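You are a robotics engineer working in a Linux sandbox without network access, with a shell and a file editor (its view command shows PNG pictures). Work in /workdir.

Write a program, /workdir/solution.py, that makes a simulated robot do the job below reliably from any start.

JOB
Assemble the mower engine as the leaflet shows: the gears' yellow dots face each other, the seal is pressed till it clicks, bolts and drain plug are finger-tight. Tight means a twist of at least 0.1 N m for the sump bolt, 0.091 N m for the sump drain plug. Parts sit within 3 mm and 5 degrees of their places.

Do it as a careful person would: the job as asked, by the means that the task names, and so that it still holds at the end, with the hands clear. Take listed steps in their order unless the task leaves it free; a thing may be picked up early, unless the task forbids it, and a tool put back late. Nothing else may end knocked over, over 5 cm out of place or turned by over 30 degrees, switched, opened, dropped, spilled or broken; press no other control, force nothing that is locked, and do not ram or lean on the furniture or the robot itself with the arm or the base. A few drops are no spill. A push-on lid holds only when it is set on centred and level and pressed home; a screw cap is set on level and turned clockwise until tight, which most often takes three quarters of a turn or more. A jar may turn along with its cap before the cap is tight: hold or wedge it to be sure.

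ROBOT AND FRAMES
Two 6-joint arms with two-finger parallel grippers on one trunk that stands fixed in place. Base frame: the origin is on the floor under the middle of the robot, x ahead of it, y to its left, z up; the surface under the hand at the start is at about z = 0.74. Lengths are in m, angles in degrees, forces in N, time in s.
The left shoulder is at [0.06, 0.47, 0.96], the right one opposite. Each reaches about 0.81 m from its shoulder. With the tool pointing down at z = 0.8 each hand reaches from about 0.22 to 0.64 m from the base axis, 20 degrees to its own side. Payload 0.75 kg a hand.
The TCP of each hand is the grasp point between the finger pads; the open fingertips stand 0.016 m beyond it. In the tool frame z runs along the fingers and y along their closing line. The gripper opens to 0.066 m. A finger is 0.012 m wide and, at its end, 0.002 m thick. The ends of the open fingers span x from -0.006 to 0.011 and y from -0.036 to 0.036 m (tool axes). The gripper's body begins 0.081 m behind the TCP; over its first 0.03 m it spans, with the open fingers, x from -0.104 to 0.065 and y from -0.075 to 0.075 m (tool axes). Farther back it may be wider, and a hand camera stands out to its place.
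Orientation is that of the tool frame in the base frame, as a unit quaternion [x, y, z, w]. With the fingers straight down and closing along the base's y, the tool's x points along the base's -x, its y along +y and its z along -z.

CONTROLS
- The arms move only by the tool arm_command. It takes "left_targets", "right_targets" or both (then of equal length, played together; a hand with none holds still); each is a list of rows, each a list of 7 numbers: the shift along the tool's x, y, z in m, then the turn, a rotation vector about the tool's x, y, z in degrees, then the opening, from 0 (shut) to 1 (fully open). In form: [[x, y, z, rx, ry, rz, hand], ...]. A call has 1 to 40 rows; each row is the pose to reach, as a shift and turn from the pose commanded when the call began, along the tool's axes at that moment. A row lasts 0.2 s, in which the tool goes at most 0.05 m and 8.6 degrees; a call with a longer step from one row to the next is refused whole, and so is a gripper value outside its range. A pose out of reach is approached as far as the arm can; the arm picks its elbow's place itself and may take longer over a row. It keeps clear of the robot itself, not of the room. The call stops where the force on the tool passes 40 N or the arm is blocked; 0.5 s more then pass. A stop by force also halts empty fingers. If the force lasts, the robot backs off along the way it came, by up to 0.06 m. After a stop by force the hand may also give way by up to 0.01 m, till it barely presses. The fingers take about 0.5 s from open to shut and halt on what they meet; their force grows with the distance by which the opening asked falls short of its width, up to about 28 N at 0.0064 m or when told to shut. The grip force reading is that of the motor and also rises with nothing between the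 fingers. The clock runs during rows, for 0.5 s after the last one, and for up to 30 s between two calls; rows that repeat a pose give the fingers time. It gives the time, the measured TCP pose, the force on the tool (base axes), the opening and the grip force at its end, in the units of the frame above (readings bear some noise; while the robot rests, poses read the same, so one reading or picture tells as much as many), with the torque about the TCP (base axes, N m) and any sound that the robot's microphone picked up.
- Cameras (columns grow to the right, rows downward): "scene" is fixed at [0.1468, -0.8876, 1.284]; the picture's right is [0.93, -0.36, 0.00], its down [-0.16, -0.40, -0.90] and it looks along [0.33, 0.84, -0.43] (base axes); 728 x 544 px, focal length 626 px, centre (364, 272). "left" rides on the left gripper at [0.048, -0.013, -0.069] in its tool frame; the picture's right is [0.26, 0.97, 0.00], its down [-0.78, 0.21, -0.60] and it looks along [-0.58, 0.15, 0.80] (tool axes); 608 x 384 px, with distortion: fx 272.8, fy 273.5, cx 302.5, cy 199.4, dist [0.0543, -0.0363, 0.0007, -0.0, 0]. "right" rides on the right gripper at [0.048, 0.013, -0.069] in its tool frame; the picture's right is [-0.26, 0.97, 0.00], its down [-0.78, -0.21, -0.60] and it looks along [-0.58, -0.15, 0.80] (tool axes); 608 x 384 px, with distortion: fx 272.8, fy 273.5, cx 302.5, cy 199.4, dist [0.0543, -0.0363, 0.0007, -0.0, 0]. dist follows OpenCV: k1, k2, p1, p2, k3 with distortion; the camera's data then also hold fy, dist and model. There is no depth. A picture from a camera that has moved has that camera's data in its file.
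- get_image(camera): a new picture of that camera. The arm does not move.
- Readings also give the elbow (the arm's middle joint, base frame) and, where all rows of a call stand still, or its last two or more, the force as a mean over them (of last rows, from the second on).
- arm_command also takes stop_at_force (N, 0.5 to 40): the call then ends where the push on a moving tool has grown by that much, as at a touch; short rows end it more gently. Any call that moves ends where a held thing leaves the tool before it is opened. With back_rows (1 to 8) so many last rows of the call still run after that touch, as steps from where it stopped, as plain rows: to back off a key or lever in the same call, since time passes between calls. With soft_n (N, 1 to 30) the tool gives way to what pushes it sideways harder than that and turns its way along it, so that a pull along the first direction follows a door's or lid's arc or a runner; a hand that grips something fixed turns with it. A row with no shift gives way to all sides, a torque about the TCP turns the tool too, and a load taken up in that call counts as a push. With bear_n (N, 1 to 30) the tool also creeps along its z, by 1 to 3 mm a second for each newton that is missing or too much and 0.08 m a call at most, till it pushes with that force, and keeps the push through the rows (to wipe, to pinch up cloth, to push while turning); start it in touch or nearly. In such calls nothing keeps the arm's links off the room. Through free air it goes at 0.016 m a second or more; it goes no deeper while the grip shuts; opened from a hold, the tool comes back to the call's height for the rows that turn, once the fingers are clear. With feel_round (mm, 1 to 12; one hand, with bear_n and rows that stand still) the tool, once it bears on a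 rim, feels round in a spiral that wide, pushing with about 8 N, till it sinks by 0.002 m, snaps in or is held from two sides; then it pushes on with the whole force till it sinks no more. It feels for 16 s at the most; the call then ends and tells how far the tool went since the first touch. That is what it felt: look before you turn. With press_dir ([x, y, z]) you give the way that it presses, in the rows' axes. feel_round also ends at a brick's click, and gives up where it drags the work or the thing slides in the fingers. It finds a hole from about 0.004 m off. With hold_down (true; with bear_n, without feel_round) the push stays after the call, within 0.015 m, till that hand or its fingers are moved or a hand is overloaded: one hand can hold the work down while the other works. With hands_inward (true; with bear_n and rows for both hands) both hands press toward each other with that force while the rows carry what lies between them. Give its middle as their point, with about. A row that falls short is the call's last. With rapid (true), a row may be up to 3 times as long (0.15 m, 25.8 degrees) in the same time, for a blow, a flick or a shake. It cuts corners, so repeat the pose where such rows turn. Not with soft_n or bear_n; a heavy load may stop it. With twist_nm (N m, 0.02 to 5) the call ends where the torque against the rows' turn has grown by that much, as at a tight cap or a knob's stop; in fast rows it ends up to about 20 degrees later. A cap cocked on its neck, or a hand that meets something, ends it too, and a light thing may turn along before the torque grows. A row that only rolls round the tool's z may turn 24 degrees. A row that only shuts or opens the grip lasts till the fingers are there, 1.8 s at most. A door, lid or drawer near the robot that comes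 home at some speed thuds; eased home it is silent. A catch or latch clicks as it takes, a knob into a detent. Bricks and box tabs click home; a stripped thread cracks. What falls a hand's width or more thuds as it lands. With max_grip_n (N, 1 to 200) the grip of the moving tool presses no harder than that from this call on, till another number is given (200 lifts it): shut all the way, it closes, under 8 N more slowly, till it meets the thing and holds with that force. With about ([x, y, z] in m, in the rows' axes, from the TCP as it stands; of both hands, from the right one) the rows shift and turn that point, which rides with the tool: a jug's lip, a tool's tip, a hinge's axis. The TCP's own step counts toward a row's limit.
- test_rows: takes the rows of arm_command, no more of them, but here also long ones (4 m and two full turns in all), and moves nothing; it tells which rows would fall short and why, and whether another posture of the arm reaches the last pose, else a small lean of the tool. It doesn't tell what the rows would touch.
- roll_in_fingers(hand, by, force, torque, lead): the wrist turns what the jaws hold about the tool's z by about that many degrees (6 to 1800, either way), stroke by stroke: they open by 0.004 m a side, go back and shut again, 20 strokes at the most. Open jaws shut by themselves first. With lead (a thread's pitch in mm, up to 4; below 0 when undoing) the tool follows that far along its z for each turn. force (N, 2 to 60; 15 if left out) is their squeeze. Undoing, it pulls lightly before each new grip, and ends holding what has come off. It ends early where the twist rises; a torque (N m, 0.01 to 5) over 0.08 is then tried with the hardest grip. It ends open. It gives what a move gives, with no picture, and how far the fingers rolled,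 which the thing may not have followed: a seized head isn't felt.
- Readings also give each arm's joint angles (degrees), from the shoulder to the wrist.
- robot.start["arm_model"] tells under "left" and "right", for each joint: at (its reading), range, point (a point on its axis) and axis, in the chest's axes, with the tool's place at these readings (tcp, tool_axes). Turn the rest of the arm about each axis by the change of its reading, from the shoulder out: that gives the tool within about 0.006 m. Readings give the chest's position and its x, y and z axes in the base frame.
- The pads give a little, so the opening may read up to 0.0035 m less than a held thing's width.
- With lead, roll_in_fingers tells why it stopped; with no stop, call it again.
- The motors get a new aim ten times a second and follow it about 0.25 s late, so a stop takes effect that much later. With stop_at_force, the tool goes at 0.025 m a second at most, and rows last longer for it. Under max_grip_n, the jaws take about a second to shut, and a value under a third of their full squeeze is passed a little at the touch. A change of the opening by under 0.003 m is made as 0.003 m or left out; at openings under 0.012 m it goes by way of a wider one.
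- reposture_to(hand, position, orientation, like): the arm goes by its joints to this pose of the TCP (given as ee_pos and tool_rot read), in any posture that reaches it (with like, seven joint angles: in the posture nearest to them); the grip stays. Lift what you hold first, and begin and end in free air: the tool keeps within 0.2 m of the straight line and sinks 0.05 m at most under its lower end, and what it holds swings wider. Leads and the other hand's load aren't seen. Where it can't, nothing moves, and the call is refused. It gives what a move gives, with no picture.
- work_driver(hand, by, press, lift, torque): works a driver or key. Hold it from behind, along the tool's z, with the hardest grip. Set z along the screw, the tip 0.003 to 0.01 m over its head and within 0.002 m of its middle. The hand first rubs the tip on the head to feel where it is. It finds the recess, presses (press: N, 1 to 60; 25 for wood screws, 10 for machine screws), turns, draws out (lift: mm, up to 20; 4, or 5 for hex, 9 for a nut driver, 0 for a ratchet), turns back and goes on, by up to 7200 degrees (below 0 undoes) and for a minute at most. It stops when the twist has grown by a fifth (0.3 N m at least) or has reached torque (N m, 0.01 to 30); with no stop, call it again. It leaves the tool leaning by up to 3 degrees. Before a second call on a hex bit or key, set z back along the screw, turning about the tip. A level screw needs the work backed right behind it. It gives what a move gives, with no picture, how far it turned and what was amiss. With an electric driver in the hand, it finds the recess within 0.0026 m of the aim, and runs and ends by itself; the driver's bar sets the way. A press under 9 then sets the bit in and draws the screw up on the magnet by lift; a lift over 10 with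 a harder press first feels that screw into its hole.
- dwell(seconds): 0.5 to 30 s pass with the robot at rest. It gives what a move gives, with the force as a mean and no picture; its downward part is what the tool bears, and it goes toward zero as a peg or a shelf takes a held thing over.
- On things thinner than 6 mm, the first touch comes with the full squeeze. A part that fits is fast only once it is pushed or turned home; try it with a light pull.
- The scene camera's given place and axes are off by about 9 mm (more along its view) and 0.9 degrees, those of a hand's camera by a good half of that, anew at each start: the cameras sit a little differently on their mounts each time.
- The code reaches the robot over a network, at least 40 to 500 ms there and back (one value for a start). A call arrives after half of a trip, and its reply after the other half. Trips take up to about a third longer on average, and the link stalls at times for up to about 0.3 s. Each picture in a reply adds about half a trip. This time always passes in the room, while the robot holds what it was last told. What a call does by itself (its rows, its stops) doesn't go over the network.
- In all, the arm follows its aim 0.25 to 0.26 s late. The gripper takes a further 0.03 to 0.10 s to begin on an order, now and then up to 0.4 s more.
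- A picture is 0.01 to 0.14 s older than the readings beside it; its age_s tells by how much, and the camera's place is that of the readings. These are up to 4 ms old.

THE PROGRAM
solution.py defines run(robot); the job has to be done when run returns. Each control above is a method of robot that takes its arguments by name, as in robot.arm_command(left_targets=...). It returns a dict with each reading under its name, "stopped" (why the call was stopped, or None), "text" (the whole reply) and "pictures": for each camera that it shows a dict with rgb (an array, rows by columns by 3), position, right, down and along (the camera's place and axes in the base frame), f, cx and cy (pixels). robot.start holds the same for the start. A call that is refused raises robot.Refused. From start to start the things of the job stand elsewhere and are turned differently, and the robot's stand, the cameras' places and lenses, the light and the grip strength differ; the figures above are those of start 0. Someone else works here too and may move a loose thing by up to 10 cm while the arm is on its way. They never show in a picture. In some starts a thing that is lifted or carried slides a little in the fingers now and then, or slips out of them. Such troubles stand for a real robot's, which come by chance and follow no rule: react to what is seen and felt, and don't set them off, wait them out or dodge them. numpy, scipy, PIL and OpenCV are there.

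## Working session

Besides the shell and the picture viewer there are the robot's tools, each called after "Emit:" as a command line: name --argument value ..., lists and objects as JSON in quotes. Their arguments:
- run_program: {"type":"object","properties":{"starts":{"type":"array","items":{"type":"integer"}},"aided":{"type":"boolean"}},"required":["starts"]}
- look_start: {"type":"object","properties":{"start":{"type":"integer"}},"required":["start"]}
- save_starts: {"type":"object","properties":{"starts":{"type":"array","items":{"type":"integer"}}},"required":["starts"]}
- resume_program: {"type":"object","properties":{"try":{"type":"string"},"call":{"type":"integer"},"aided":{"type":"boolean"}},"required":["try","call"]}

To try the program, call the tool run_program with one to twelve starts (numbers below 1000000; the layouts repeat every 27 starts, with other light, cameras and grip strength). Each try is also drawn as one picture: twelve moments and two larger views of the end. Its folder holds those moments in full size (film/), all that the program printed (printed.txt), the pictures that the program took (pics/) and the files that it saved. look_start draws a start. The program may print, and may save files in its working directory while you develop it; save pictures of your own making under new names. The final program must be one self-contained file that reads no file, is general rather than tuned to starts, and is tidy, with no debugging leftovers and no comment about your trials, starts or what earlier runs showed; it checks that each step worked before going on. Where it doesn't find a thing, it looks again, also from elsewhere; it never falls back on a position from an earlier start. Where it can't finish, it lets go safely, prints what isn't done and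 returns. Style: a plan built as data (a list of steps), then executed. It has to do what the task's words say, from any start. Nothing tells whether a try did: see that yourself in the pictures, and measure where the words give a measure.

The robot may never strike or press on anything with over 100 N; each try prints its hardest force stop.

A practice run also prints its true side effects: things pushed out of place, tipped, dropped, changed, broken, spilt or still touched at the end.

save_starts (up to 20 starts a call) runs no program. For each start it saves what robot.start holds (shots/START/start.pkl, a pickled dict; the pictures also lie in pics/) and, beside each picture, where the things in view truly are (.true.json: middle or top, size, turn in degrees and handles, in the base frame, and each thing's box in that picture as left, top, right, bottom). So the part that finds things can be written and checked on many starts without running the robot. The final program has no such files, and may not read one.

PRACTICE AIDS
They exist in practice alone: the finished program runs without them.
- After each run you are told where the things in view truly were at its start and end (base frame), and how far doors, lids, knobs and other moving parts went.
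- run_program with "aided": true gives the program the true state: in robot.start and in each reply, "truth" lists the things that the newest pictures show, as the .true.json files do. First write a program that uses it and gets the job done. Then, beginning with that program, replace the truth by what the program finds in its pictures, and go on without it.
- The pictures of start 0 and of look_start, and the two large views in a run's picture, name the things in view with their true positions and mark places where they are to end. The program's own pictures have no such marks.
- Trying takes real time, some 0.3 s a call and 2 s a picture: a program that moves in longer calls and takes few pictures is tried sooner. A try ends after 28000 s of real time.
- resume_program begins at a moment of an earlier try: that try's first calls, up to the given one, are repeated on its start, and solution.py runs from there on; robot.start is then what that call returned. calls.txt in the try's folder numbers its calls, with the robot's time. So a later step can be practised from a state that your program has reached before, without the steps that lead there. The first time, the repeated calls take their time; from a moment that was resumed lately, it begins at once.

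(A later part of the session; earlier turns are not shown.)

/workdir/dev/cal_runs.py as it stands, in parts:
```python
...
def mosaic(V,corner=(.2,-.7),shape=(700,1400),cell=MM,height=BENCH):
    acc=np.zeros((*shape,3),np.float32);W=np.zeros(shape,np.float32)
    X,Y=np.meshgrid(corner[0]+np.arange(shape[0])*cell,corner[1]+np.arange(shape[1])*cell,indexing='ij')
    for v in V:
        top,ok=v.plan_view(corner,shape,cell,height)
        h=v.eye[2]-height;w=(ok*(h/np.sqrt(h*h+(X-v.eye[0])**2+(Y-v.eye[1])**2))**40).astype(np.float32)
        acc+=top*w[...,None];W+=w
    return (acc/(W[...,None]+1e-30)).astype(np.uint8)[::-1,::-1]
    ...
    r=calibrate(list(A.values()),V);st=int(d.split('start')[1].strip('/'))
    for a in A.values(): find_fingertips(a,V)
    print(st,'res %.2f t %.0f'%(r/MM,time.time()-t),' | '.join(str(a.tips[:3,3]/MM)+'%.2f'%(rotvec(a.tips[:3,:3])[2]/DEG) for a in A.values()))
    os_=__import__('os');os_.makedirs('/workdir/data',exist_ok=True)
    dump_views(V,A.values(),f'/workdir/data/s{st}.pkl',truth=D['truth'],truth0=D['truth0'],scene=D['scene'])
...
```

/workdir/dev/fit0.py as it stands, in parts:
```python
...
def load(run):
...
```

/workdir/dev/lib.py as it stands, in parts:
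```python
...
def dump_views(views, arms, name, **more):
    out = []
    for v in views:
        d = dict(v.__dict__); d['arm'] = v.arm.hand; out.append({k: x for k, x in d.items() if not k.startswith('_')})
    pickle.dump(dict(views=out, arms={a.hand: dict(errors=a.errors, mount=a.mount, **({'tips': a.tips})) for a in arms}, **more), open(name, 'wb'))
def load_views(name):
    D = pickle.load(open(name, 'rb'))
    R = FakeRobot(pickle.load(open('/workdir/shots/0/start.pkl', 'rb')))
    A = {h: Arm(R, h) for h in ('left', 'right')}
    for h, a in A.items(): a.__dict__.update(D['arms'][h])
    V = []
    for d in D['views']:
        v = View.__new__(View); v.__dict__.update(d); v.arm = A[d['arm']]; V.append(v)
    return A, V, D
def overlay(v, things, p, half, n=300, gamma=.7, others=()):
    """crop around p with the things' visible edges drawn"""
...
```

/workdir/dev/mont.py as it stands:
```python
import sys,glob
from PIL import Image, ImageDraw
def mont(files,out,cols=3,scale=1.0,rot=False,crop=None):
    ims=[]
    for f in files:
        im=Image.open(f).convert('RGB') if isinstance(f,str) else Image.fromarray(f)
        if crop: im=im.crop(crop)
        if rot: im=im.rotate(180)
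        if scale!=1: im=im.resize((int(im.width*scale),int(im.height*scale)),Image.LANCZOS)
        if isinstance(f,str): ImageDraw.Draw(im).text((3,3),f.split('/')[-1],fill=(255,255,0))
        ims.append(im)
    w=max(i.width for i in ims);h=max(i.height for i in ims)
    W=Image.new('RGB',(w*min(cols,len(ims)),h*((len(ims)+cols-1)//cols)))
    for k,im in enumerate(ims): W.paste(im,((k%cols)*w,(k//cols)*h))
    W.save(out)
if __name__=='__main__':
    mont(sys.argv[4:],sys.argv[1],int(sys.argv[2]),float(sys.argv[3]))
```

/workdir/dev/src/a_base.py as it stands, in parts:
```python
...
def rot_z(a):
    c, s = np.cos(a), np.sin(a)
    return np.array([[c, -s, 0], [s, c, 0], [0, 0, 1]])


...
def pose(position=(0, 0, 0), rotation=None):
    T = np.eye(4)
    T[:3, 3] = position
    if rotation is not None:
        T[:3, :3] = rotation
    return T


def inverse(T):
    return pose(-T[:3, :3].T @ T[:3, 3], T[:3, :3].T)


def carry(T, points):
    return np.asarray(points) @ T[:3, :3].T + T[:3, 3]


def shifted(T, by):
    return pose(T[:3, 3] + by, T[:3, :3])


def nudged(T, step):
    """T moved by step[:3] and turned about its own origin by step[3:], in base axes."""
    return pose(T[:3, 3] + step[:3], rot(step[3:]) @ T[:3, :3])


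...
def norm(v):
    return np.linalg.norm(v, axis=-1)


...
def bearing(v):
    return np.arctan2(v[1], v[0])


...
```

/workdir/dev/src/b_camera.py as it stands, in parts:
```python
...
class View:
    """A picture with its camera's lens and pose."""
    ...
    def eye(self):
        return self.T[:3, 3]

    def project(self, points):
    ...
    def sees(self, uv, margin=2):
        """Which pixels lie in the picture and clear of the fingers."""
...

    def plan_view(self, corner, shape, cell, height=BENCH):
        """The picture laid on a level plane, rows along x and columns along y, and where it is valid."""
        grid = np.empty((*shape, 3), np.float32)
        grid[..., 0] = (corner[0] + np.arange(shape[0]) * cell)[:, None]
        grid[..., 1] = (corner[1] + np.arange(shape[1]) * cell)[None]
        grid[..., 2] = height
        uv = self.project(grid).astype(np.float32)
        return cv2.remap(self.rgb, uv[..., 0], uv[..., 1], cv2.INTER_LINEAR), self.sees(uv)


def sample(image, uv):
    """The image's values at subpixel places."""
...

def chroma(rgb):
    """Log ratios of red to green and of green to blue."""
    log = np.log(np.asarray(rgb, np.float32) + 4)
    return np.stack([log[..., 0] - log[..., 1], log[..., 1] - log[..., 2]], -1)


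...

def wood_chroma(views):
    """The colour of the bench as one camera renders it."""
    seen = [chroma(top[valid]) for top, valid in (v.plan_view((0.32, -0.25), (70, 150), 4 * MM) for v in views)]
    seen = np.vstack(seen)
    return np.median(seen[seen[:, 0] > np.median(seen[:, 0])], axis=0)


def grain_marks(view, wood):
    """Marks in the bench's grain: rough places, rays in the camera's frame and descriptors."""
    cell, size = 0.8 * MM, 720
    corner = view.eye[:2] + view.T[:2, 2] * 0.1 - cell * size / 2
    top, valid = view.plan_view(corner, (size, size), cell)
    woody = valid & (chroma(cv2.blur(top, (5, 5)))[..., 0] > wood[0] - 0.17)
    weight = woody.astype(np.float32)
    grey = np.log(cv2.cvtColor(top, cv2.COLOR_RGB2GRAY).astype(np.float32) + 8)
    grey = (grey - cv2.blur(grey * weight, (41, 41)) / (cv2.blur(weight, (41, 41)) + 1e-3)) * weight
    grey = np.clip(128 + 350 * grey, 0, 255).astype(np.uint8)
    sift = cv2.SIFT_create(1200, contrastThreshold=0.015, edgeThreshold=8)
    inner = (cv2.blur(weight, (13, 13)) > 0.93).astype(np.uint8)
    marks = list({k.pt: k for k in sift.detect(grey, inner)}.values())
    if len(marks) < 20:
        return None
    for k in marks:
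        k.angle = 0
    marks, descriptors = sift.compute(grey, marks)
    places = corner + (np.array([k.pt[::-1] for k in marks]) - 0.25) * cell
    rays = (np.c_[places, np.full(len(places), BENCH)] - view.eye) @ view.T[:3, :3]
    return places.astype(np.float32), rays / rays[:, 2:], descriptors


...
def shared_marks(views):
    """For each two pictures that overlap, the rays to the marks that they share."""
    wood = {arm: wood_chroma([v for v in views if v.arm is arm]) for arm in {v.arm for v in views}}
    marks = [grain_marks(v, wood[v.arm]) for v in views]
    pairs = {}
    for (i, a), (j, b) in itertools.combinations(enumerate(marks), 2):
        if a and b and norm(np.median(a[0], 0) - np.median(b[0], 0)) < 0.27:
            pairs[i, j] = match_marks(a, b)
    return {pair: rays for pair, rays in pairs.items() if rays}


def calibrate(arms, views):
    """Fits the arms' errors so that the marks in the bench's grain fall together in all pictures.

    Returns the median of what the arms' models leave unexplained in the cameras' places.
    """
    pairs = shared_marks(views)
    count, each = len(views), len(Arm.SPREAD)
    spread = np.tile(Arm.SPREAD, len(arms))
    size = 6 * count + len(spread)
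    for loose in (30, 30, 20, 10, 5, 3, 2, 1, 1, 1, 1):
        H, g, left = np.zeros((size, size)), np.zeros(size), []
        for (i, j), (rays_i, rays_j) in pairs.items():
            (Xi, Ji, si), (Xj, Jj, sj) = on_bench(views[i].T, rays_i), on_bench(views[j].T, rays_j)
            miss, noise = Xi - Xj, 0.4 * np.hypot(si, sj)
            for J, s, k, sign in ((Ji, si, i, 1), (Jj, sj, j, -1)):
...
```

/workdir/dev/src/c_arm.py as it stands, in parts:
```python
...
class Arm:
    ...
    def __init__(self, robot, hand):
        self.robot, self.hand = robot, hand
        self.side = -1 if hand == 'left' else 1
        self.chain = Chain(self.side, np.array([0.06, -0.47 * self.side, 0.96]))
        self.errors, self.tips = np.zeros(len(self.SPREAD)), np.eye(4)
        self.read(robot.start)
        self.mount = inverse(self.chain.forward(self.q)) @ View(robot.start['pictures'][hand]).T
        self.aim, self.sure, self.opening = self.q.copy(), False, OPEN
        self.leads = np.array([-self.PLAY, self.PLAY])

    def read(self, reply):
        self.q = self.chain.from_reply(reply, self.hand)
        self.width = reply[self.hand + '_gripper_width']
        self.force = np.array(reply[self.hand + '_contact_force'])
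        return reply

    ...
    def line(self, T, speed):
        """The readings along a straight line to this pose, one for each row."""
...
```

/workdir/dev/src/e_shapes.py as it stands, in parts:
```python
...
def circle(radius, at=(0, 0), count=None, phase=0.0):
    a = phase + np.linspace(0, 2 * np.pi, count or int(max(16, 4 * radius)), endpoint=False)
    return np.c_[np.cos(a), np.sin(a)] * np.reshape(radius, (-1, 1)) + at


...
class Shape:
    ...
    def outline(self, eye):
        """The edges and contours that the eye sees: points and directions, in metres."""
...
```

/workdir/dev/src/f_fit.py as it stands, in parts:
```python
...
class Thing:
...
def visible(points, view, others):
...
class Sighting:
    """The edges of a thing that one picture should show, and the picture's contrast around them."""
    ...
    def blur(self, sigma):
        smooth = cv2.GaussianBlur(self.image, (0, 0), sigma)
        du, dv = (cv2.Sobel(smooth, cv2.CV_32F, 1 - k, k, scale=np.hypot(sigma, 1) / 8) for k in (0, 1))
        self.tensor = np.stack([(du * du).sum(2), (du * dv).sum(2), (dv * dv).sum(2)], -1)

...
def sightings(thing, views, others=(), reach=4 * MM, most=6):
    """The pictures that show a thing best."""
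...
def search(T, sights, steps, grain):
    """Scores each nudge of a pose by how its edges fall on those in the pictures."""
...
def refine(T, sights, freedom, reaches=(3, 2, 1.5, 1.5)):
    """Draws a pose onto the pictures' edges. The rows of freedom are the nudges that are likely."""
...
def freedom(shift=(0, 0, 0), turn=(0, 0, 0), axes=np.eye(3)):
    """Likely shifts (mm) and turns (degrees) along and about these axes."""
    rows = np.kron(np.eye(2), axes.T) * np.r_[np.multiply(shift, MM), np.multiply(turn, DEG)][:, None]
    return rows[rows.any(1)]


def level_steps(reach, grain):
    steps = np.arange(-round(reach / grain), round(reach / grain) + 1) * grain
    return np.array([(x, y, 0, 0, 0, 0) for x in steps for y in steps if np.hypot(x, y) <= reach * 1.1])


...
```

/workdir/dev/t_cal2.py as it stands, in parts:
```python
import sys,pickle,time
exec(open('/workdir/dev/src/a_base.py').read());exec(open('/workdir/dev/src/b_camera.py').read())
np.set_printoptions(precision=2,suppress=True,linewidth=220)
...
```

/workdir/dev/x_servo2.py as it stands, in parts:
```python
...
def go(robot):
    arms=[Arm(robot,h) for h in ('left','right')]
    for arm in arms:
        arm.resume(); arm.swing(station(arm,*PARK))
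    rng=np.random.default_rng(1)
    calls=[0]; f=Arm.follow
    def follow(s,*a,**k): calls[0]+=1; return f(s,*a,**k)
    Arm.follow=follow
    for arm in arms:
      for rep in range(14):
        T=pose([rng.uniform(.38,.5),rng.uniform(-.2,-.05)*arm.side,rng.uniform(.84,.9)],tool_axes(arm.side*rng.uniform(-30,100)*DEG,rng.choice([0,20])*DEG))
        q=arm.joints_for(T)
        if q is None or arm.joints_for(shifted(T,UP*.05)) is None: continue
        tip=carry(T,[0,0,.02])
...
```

View /workdir/v/p.png

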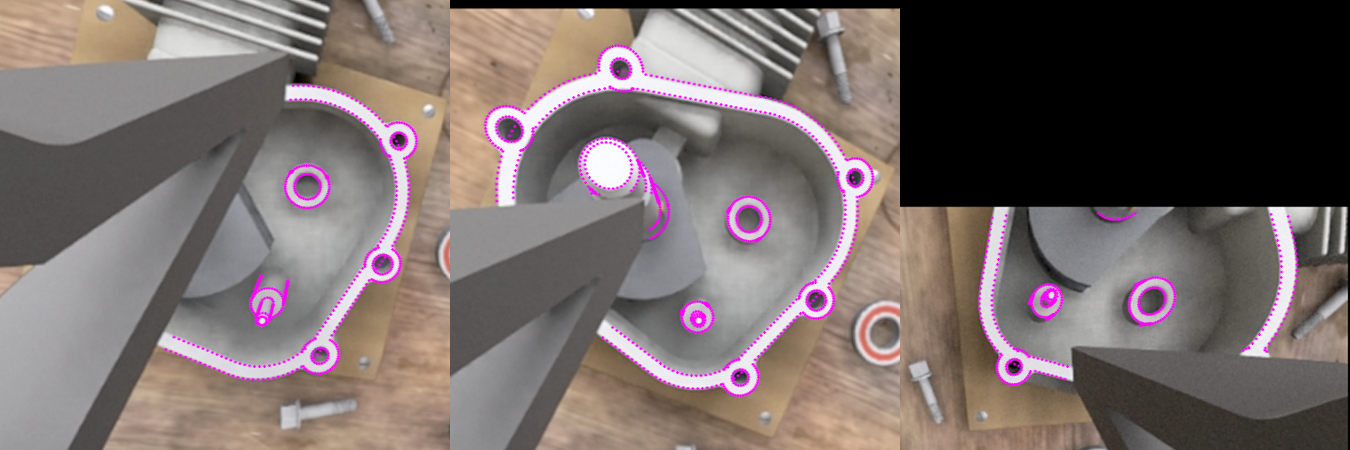

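```bash
cd /workdir/dev; cat > src/g_find.py <<'EOF'


# ---------------------------------------------------------------------------- finding things

class Plan:
    """The bench from above, layer by layer: the level edges and the colours that the pictures agree on."""

    def __init__(self, views, corner, size, cell=MM):
        self.views, self.corner, self.cell = views, np.array(corner), cell
        self.shape = tuple(int(s / cell) for s in size)
        self.layers = {}

    def layer(self, height):
        """Edges as vectors of twice their angle, and colours, at this many millimetres."""
        if height not in self.layers:
            total = np.zeros((*self.shape, 6), np.float32)
            for view in self.views:
                over = view.eye[2] - BENCH - height * MM
                first, last = (np.clip((view.eye[:2] + k * over - self.corner) / self.cell, 0, self.shape).astype(int)
                               for k in (-1.2, 1.2))
                if (last - first).min() < 8:
                    continue
                corner = self.corner + first * self.cell
                top, valid = view.plan_view(corner, last - first, self.cell, BENCH + height * MM)
                smooth = cv2.GaussianBlur(np.sqrt(top + np.float32(6)) @ Sighting.BLEND.T, (0, 0), 0.7)
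                dx, dy = (cv2.Sobel(smooth, cv2.CV_32F, k, 1 - k, scale=1 / 8) for k in (0, 1))
                xx, xy, yy = (np.einsum('ijk,ijk->ij', a, b) for a, b in ((dx, dx), (dx, dy), (dy, dy)))
                x, y = (((corner[k] - view.eye[k] + np.arange((last - first)[k]) * self.cell) / over) ** 2 for k in (0, 1))
                weight = (valid / (1 + x[:, None] + y) ** 3 / over ** 2).astype(np.float32)
                share = weight / (xx + yy + 0.1)
                total[first[0]:last[0], first[1]:last[1]] += np.dstack(
                    [(xx - yy) * share, 2 * xy * share, view.tint(top) * weight[..., None], weight])
            self.layers[height] = (total[..., :5] / (total[..., 5:] + 1)).astype(np.float16)
        return self.layers[height].astype(np.float32)

    def match(self, thing):
        """How well the thing's edges fit with its origin over each cell."""
        points, along = thing.shape.outline(carry(inverse(thing.T), thing.middle + UP))
        points, along = carry(thing.T, points) - [*thing.T[:2, 3], BENCH], along @ thing.T[:3, :3].T
        keep = norm(along[:, :2]) > 0.7
        points, angle = points[keep], 2 * bearing(along[keep].T)
        half = int(np.abs(points[:, :2]).max() / self.cell) + 2
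        cells = np.round(points[:, :2] / self.cell).astype(int) + half
        heights = 2 * np.round(points[:, 2] / MM / 2).astype(int)
        score = np.zeros(self.shape, np.float32)
        for height in np.unique(heights):
            for k, wave in enumerate((np.cos, np.sin)):
                kernel = np.zeros((2 * half + 1,) * 2, np.float32)
                np.add.at(kernel, tuple(cells[heights == height].T), -wave(angle[heights == height]))
                score += cv2.filter2D(self.layer(height)[..., k], -1, kernel, borderType=cv2.BORDER_CONSTANT)
        return score / len(points)
EOF
python - <<'EOF'
s=open('src/b_camera.py').read()
s=s.replace('''    def plan_view(self''','''    def tint(self, rgb):
        """Brightness and chroma against those of the bench."""
        return log_colour(rgb) - self.arm.wood

    def plan_view(self''')
s=s.replace('''def chroma(rgb):
    """Log ratios of red to green and of green to blue."""
    log = np.log(np.asarray(rgb, np.float32) + 4)
    return np.stack([log[..., 0] - log[..., 1], log[..., 1] - log[..., 2]], -1)
''','''def log_colour(rgb):
    """Logs of the ratios of red to green and of green to blue, and of the brightness."""
    return np.log(np.asarray(rgb, np.float32) + 4) @ np.array([[1, 0, 0.3], [-1, 1, 0.5], [0, -1, 0.2]], np.float32)
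''')
s=s.replace("def wood_chroma","def wood_colour").replace("seen = [chroma(top[valid])","seen = [log_colour(top[valid])")
s=s.replace("def grain_marks(view, wood):","def grain_marks(view):").replace("(chroma(cv2.blur(top, (5, 5)))[..., 0] > wood[0] - 0.17)","(view.tint(cv2.blur(top, (5, 5)))[..., 0] > -0.17)")
s=s.replace("""    wood = {arm: wood_chroma([v for v in views if v.arm is arm]) for arm in {v.arm for v in views}}
    marks = [grain_marks(v, wood[v.arm]) for v in views]
""","""    marks = [grain_marks(v) for v in views]
""")
s=s.replace("""    pairs = shared_marks(views)
""","""    for arm in arms:
        arm.wood = wood_colour([v for v in views if v.arm is arm])
    pairs = shared_marks(views)
""")
open('src/b_camera.py','w').write(s)
s=open('src/c_arm.py').read()
s=s.replace("self.errors, self.tips = np.zeros(len(self.SPREAD)), np.eye(4)","self.errors, self.tips, self.wood = np.zeros(len(self.SPREAD)), np.eye(4), None")
open('src/c_arm.py','w').write(s)
s=open('lib.py').read()
s=s.replace("    return A, V, D","    for a in A.values():\n        if a.wood is None and any(v.arm is a for v in V): a.wood = wood_colour([v for v in V if v.arm is a])\n    return A, V, D")
s=s.replace("{'tips': a.tips}","{'tips': a.tips, 'wood': a.wood}")
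s+='''
NAMES={'timing gear':'timing gear','camshaft':'camshaft','governor gear':'governor gear','governor sleeve':'sleeve','thrust washer':'washer','ball bearing':'bearing','dowel pin':'dowel','sump gasket':'gasket','sump cover':'cover','drive pulley':'pulley','oil seal':'seal','sump drain plug':'plug','sump bolt':'bolt'}
def all_truth(n):
    import json
    out=[]
    for f in _g.glob('/workdir/shots/%d/pics/*.true.json'%(n%27)):
        t=json.load(open(f))
        for e in (t if isinstance(t,list) else t['things']):
            if e['name'] in NAMES and not any(o['name']==e['name'] and norm(np.subtract(o['centre'],e['centre']))<.004 for o in out): out.append(e)
    return out
'''
open('lib.py','w').write(s)
EOF
cat > t_find.py <<'EOF'
from lib import *
n=int(sys.argv[1]);A,V,D=load_views(f'/workdir/data/s{n}.pkl');TR=all_truth(n);t=time.time()
P=Plan(V,(.2,-.66),(.66,1.26))
print([a.wood for a in A.values()])
for kind in 'timing gear,camshaft,governor gear,sleeve,washer,bearing,dowel,seal,pulley,plug'.split(','):
    S=P.match(Thing(kind,pose([0,0,BENCH])));pk=np.argwhere((S==cv2.dilate(S,np.ones((15,15))))&(S>.05));pk=pk[np.argsort(-S[tuple(pk.T)])][:5]
    out=[]
    for p in pk:
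        xy=P.corner+p*MM;e=min(TR,key=lambda e:norm(e['centre'][:2]-xy));d=norm(e['centre'][:2]-xy)
        out.append('%.2f %s'%(S[tuple(p)],'OK' if d<.009 and NAMES[e['name']]==kind else NAMES[e['name']][:5] if d<.04 else '(%.2f,%.2f)'%tuple(xy)))
    print(kind,out,'%.0f'%(time.time()-t))
EOF
export OMP_NUM_THREADS=1 OPENBLAS_NUM_THREADS=1; python t_find.py 0 & python t_find.py 11 > /tmp/o11; wait; cat /tmp/o11
```

```text
[array([0.24, 0.24, 4.83], dtype=float32), array([0.25, 0.25, 4.6 ], dtype=float32)]
timing gear ['0.33 OK', '0.15 (0.42,0.21)', '0.14 pulle', '0.13 plug', '0.13 (0.39,0.38)'] 1
camshaft ['0.14 (0.44,-0.02)', '0.13 (0.39,0.00)', '0.11 (0.58,0.34)', '0.11 (0.33,0.28)', '0.10 OK'] 5
governor gear ['0.14 (0.33,0.28)', '0.13 (0.36,0.24)', '0.12 (0.47,0.32)', '0.12 (0.58,0.34)', '0.11 (0.39,0.38)'] 8
sleeve ['0.62 OK', '0.54 (0.53,-0.33)', '0.53 (0.33,0.28)', '0.48 (0.36,0.24)', '0.43 (0.51,-0.14)'] 11
washer ['0.81 OK', '0.72 beari', '0.64 seal', '0.33 timin', '0.23 cover'] 12
bearing ['0.83 OK', '0.42 seal', '0.34 timin', '0.32 cover', '0.31 washe'] 13
dowel ['0.62 (0.33,0.28)', '0.56 sleev', '0.53 (0.58,0.34)', '0.50 (0.36,0.24)', '0.45 OK'] 14
seal ['0.78 beari', '0.66 OK', '0.53 washe', '0.30 timin', '0.27 cover'] 14
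pulley ['0.43 OK', '0.40 beari', '0.28 cover', '0.24 timin', '0.18 gover'] 15
plug ['0.58 beari', '0.39 timin', '0.38 (0.33,0.28)', '0.38 OK', '0.37 sleev'] 15
[array([0.23, 0.23, 4.59], dtype=float32), array([0.22, 0.21, 4.71], dtype=float32)]
timing gear ['0.38 OK', '0.17 pulle', '0.14 plug', '0.14 (0.42,0.35)', '0.13 washe'] 1
camshaft ['0.13 camsh', '0.10 (0.51,0.09)', '0.09 camsh', '0.09 (0.44,0.08)', '0.09 (0.32,0.46)'] 6
governor gear ['0.14 (0.40,0.51)', '0.13 (0.46,0.50)', '0.12 (0.33,0.42)', '0.11 (0.36,0.38)', '0.11 (0.48,0.45)'] 9
sleeve ['0.56 sleev', '0.51 (0.51,-0.13)', '0.50 (0.51,-0.04)', '0.45 (0.51,-0.09)', '0.42 (0.32,0.42)'] 12
washer ['0.77 seal', '0.63 OK', '0.31 timin', '0.28 pulle', '0.25 gaske'] 13
bearing ['0.69 washe', '0.54 seal', '0.28 timin', '0.26 pulle', '0.24 pulle'] 14
dowel ['0.51 sleev', '0.51 OK', '0.49 (0.51,-0.04)', '0.47 (0.33,0.42)', '0.47 (0.51,-0.09)'] 14
seal ['0.77 OK', '0.62 beari', '0.27 timin', '0.25 pulle', '0.22 gaske'] 15
pulley ['0.64 OK', '0.39 washe', '0.30 seal', '0.19 timin', '0.18 cover'] 16
plug ['0.66 washe', '0.60 pulle', '0.55 seal', '0.53 plug', '0.38 (0.40,0.51)'] 16
```

```bash
cd /workdir/dev; cat > t_col.py <<'EOF'
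from lib import *
def tops(kind):
    sh=SHAPES[kind];c=sh.cloud;bot,top=sh.heights(c/MM);p=c[np.abs(top-c[:,2]/MM)<.01]
    ok=np.ones(len(p),bool)
    for d in circle(1.2,count=8): ok&=np.abs(sh.heights(p/MM+[*d,0])[1]-p[:,2]/MM)<1
    return p[ok][::1+ok.sum()//150]
R={}
rows=[]
for n in (0,1,2,3,4,5,6,7,8,9,11,12,14,19):
    A,V,D=load_views(f'/workdir/data/s{n}.pkl');TR=all_truth(n);row={}
    for e in TR:
        k=NAMES[e['name']]
        if k=='bolt': 
            c=np.array(e['centre']);t=Thing('dowel',pose(c-[0,0,.01]));s=sightings(t,V,most=1)
            if s: row.setdefault(k,overlay(s[0].view,[],c,.035,100,1))
            continue
        if e['tilt']>5: continue
        T=pose([*e['centre'][:2],e['foot_top_z'][0]],rot_z((e['yaw']+(89.7 if k in('cover','gasket') else 180 if k=='camshaft' else 0))*DEG));t=Thing(k,T)
        if k in('cover','gasket'): t.T=shifted(t.T,(np.array(e['centre'])-t.middle)*[1,1,0])
        s=sightings(t,V,reach=12*MM);st=level_steps(9*MM,MM);t.T=nudged(t.T,st[search(t.T,s,st,MM).argmax()]);s=sightings(t,V)
        t.T=refine(t.T,s,freedom((2,2,.5),(0,0,2)))
        p=carry(t.T,tops(k));cs=[]
        for x in s:
            ok=visible(p+.001*UP,x.view,[t])
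            if ok.sum()>3: cs.append(np.median(x.view.tint(sample(x.view.rgb,x.view.project(p[ok]))),0))
        R.setdefault(k,[]).append(np.r_[np.median(cs,0),search(t.T,s,np.zeros((1,6)),0),n])
        row[k]=overlay(s[0].view,[],t.middle,max(.02,min(t.radius,.05)),100,1)
    rows.append(np.hstack([row.get(k,np.zeros((100,100,3),np.uint8)) for k in NAMES.values()]))
cv2.imwrite('/workdir/v/p.png',np.vstack(rows)[...,::-1])
for k,r in R.items(): r=np.array(r);print('%-14s'%k,np.median(r,0)[:4],r.min(0)[:4],r.max(0)[:4])
EOF
python t_col.py
```

```text
timing gear    [-0.25 -0.29  0.11  0.55] [-0.3  -0.39 -0.34  0.48] [-0.21 -0.24  0.55  0.6 ]
camshaft       [-0.24 -0.27 -0.27  0.57] [-0.26 -0.3  -0.55  0.5 ] [-0.22 -0.22  0.08  0.64]
governor gear  [-0.22 -0.2   0.8   0.45] [-0.27 -0.26  0.21  0.4 ] [-0.2  -0.14  1.28  0.54]
sleeve         [-0.92 -0.79  0.21  0.82] [-0.98 -0.89 -0.57  0.77] [-0.85 -0.68  0.62  0.86]
washer         [-0.06  0.47  0.44  0.89] [-0.08  0.4   0.33  0.84] [-0.04  0.52  0.67  0.91]
bearing        [ 0.16 -0.21  0.39  0.9 ] [-0.04 -0.29 -0.21  0.74] [ 0.23 -0.05  0.82  0.94]
dowel          [-0.24 -0.28  0.04  0.65] [-0.28 -0.37 -0.71  0.49] [-0.2  -0.22  0.37  0.71]
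gasket         [-0.78  0.13  0.29  0.83] [-0.84  0.09  0.17  0.82] [-0.76  0.15  0.64  0.84]
cover          [-0.24 -0.19  0.11  0.78] [-0.26 -0.22 -0.44  0.74] [-0.21 -0.14  0.36  0.82]
pulley         [-0.05  0.53  0.45  0.79] [-0.12  0.39 -0.16  0.73] [0.   0.64 0.84 0.83]
seal           [-0.24 -0.28 -0.08  0.87] [-0.27 -0.34 -0.95  0.78] [-0.19 -0.19  0.19  0.9 ]
plug           [-0.05  0.52  0.41  0.57] [-0.09  0.42 -0.14  0.51] [-0.    0.55  0.8   0.62]
```

View /workdir/v/p.png

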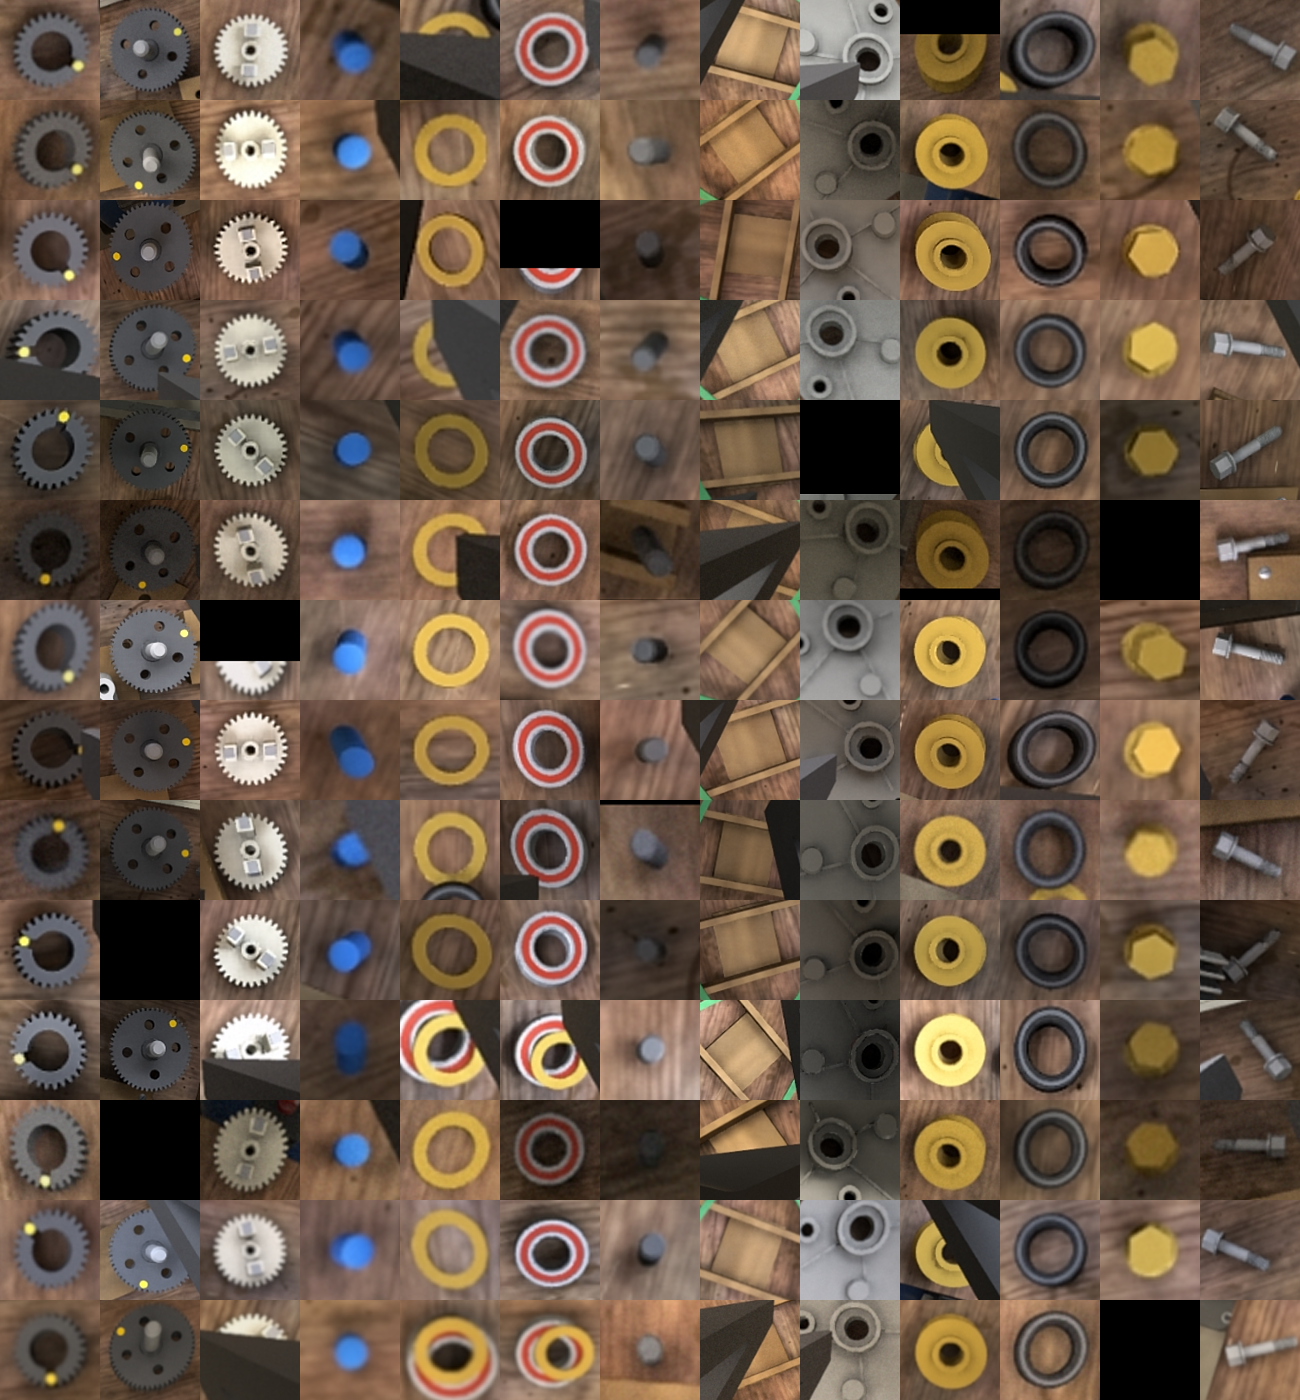

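```bash
cd /workdir/dev; cat > t_fix.py <<'EOF'
from lib import *
from cal_runs import mosaic
A,V,D=load_views('/workdir/data/s0.pkl')
def grid(im,corner,cell,step=10):
    im=np.ascontiguousarray(im);H,W=im.shape[:2]
    for x in np.arange(np.ceil(corner[0]*1000/step)*step,corner[0]*1000+H*cell*1000,step):
        r=int(H-1-(x/1000-corner[0])/cell);cv2.line(im,(0,r),(8,r),(0,255,255));cv2.putText(im,'%d'%x,(10,r+4),0,.33,(0,255,255))
    for y in np.arange(np.ceil(corner[1]*1000/step)*step,corner[1]*1000+W*cell*1000,step):
        c=int(W-1-(y/1000-corner[1])/cell);cv2.line(im,(c,0),(c,8),(0,255,255));cv2.putText(im,'%d'%y,(c-12,20),0,.33,(0,255,255))
    return im
a=grid(mosaic(V,(.30,.19),(500,500),.4*MM,BENCH+.0133),(.30,.19),.4*MM,20)
b=grid(mosaic(V,(.42,-.40),(500,800),.4*MM,BENCH+.012),(.42,-.40),.4*MM,20)
sc=View(D['scene']);im=sc.rgb.copy()
for z,x in ((0,.673),(.257,.673+.148),(0,.866)):
    for y in (-.185,.235): cv2.circle(im,tuple(int(u) for u in sc.project(np.array([x,y,BENCH+z]))),3,(255,0,255),-1)
c=[]
for v in V:
    P=np.array([[x,y,BENCH+z] for z,x in ((0,.673),(.13,.673+.075),(.257,.673+.148),(0,.866)) for y in (-.185,.235)]);uv=v.project(P)
    if (v.sees(uv)&((P-v.eye)@v.T[:3,2]>.05))[2:6].sum()>=1:
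        i=v.rgb.copy()
        for u in uv: cv2.circle(i,tuple(int(x) for x in u),3,(255,0,255),-1)
        c.append(cv2.resize(i,(431,272)))
print(len(c));c=(c+[c[0]*0]*4)[:2]
cv2.imwrite('/workdir/v/p.png',np.vstack([np.hstack([a,b]),np.hstack([im,np.vstack(c),np.zeros((544,141,3),np.uint8)])])[...,::-1])
EOF
python t_fix.py
```

```text
3
```

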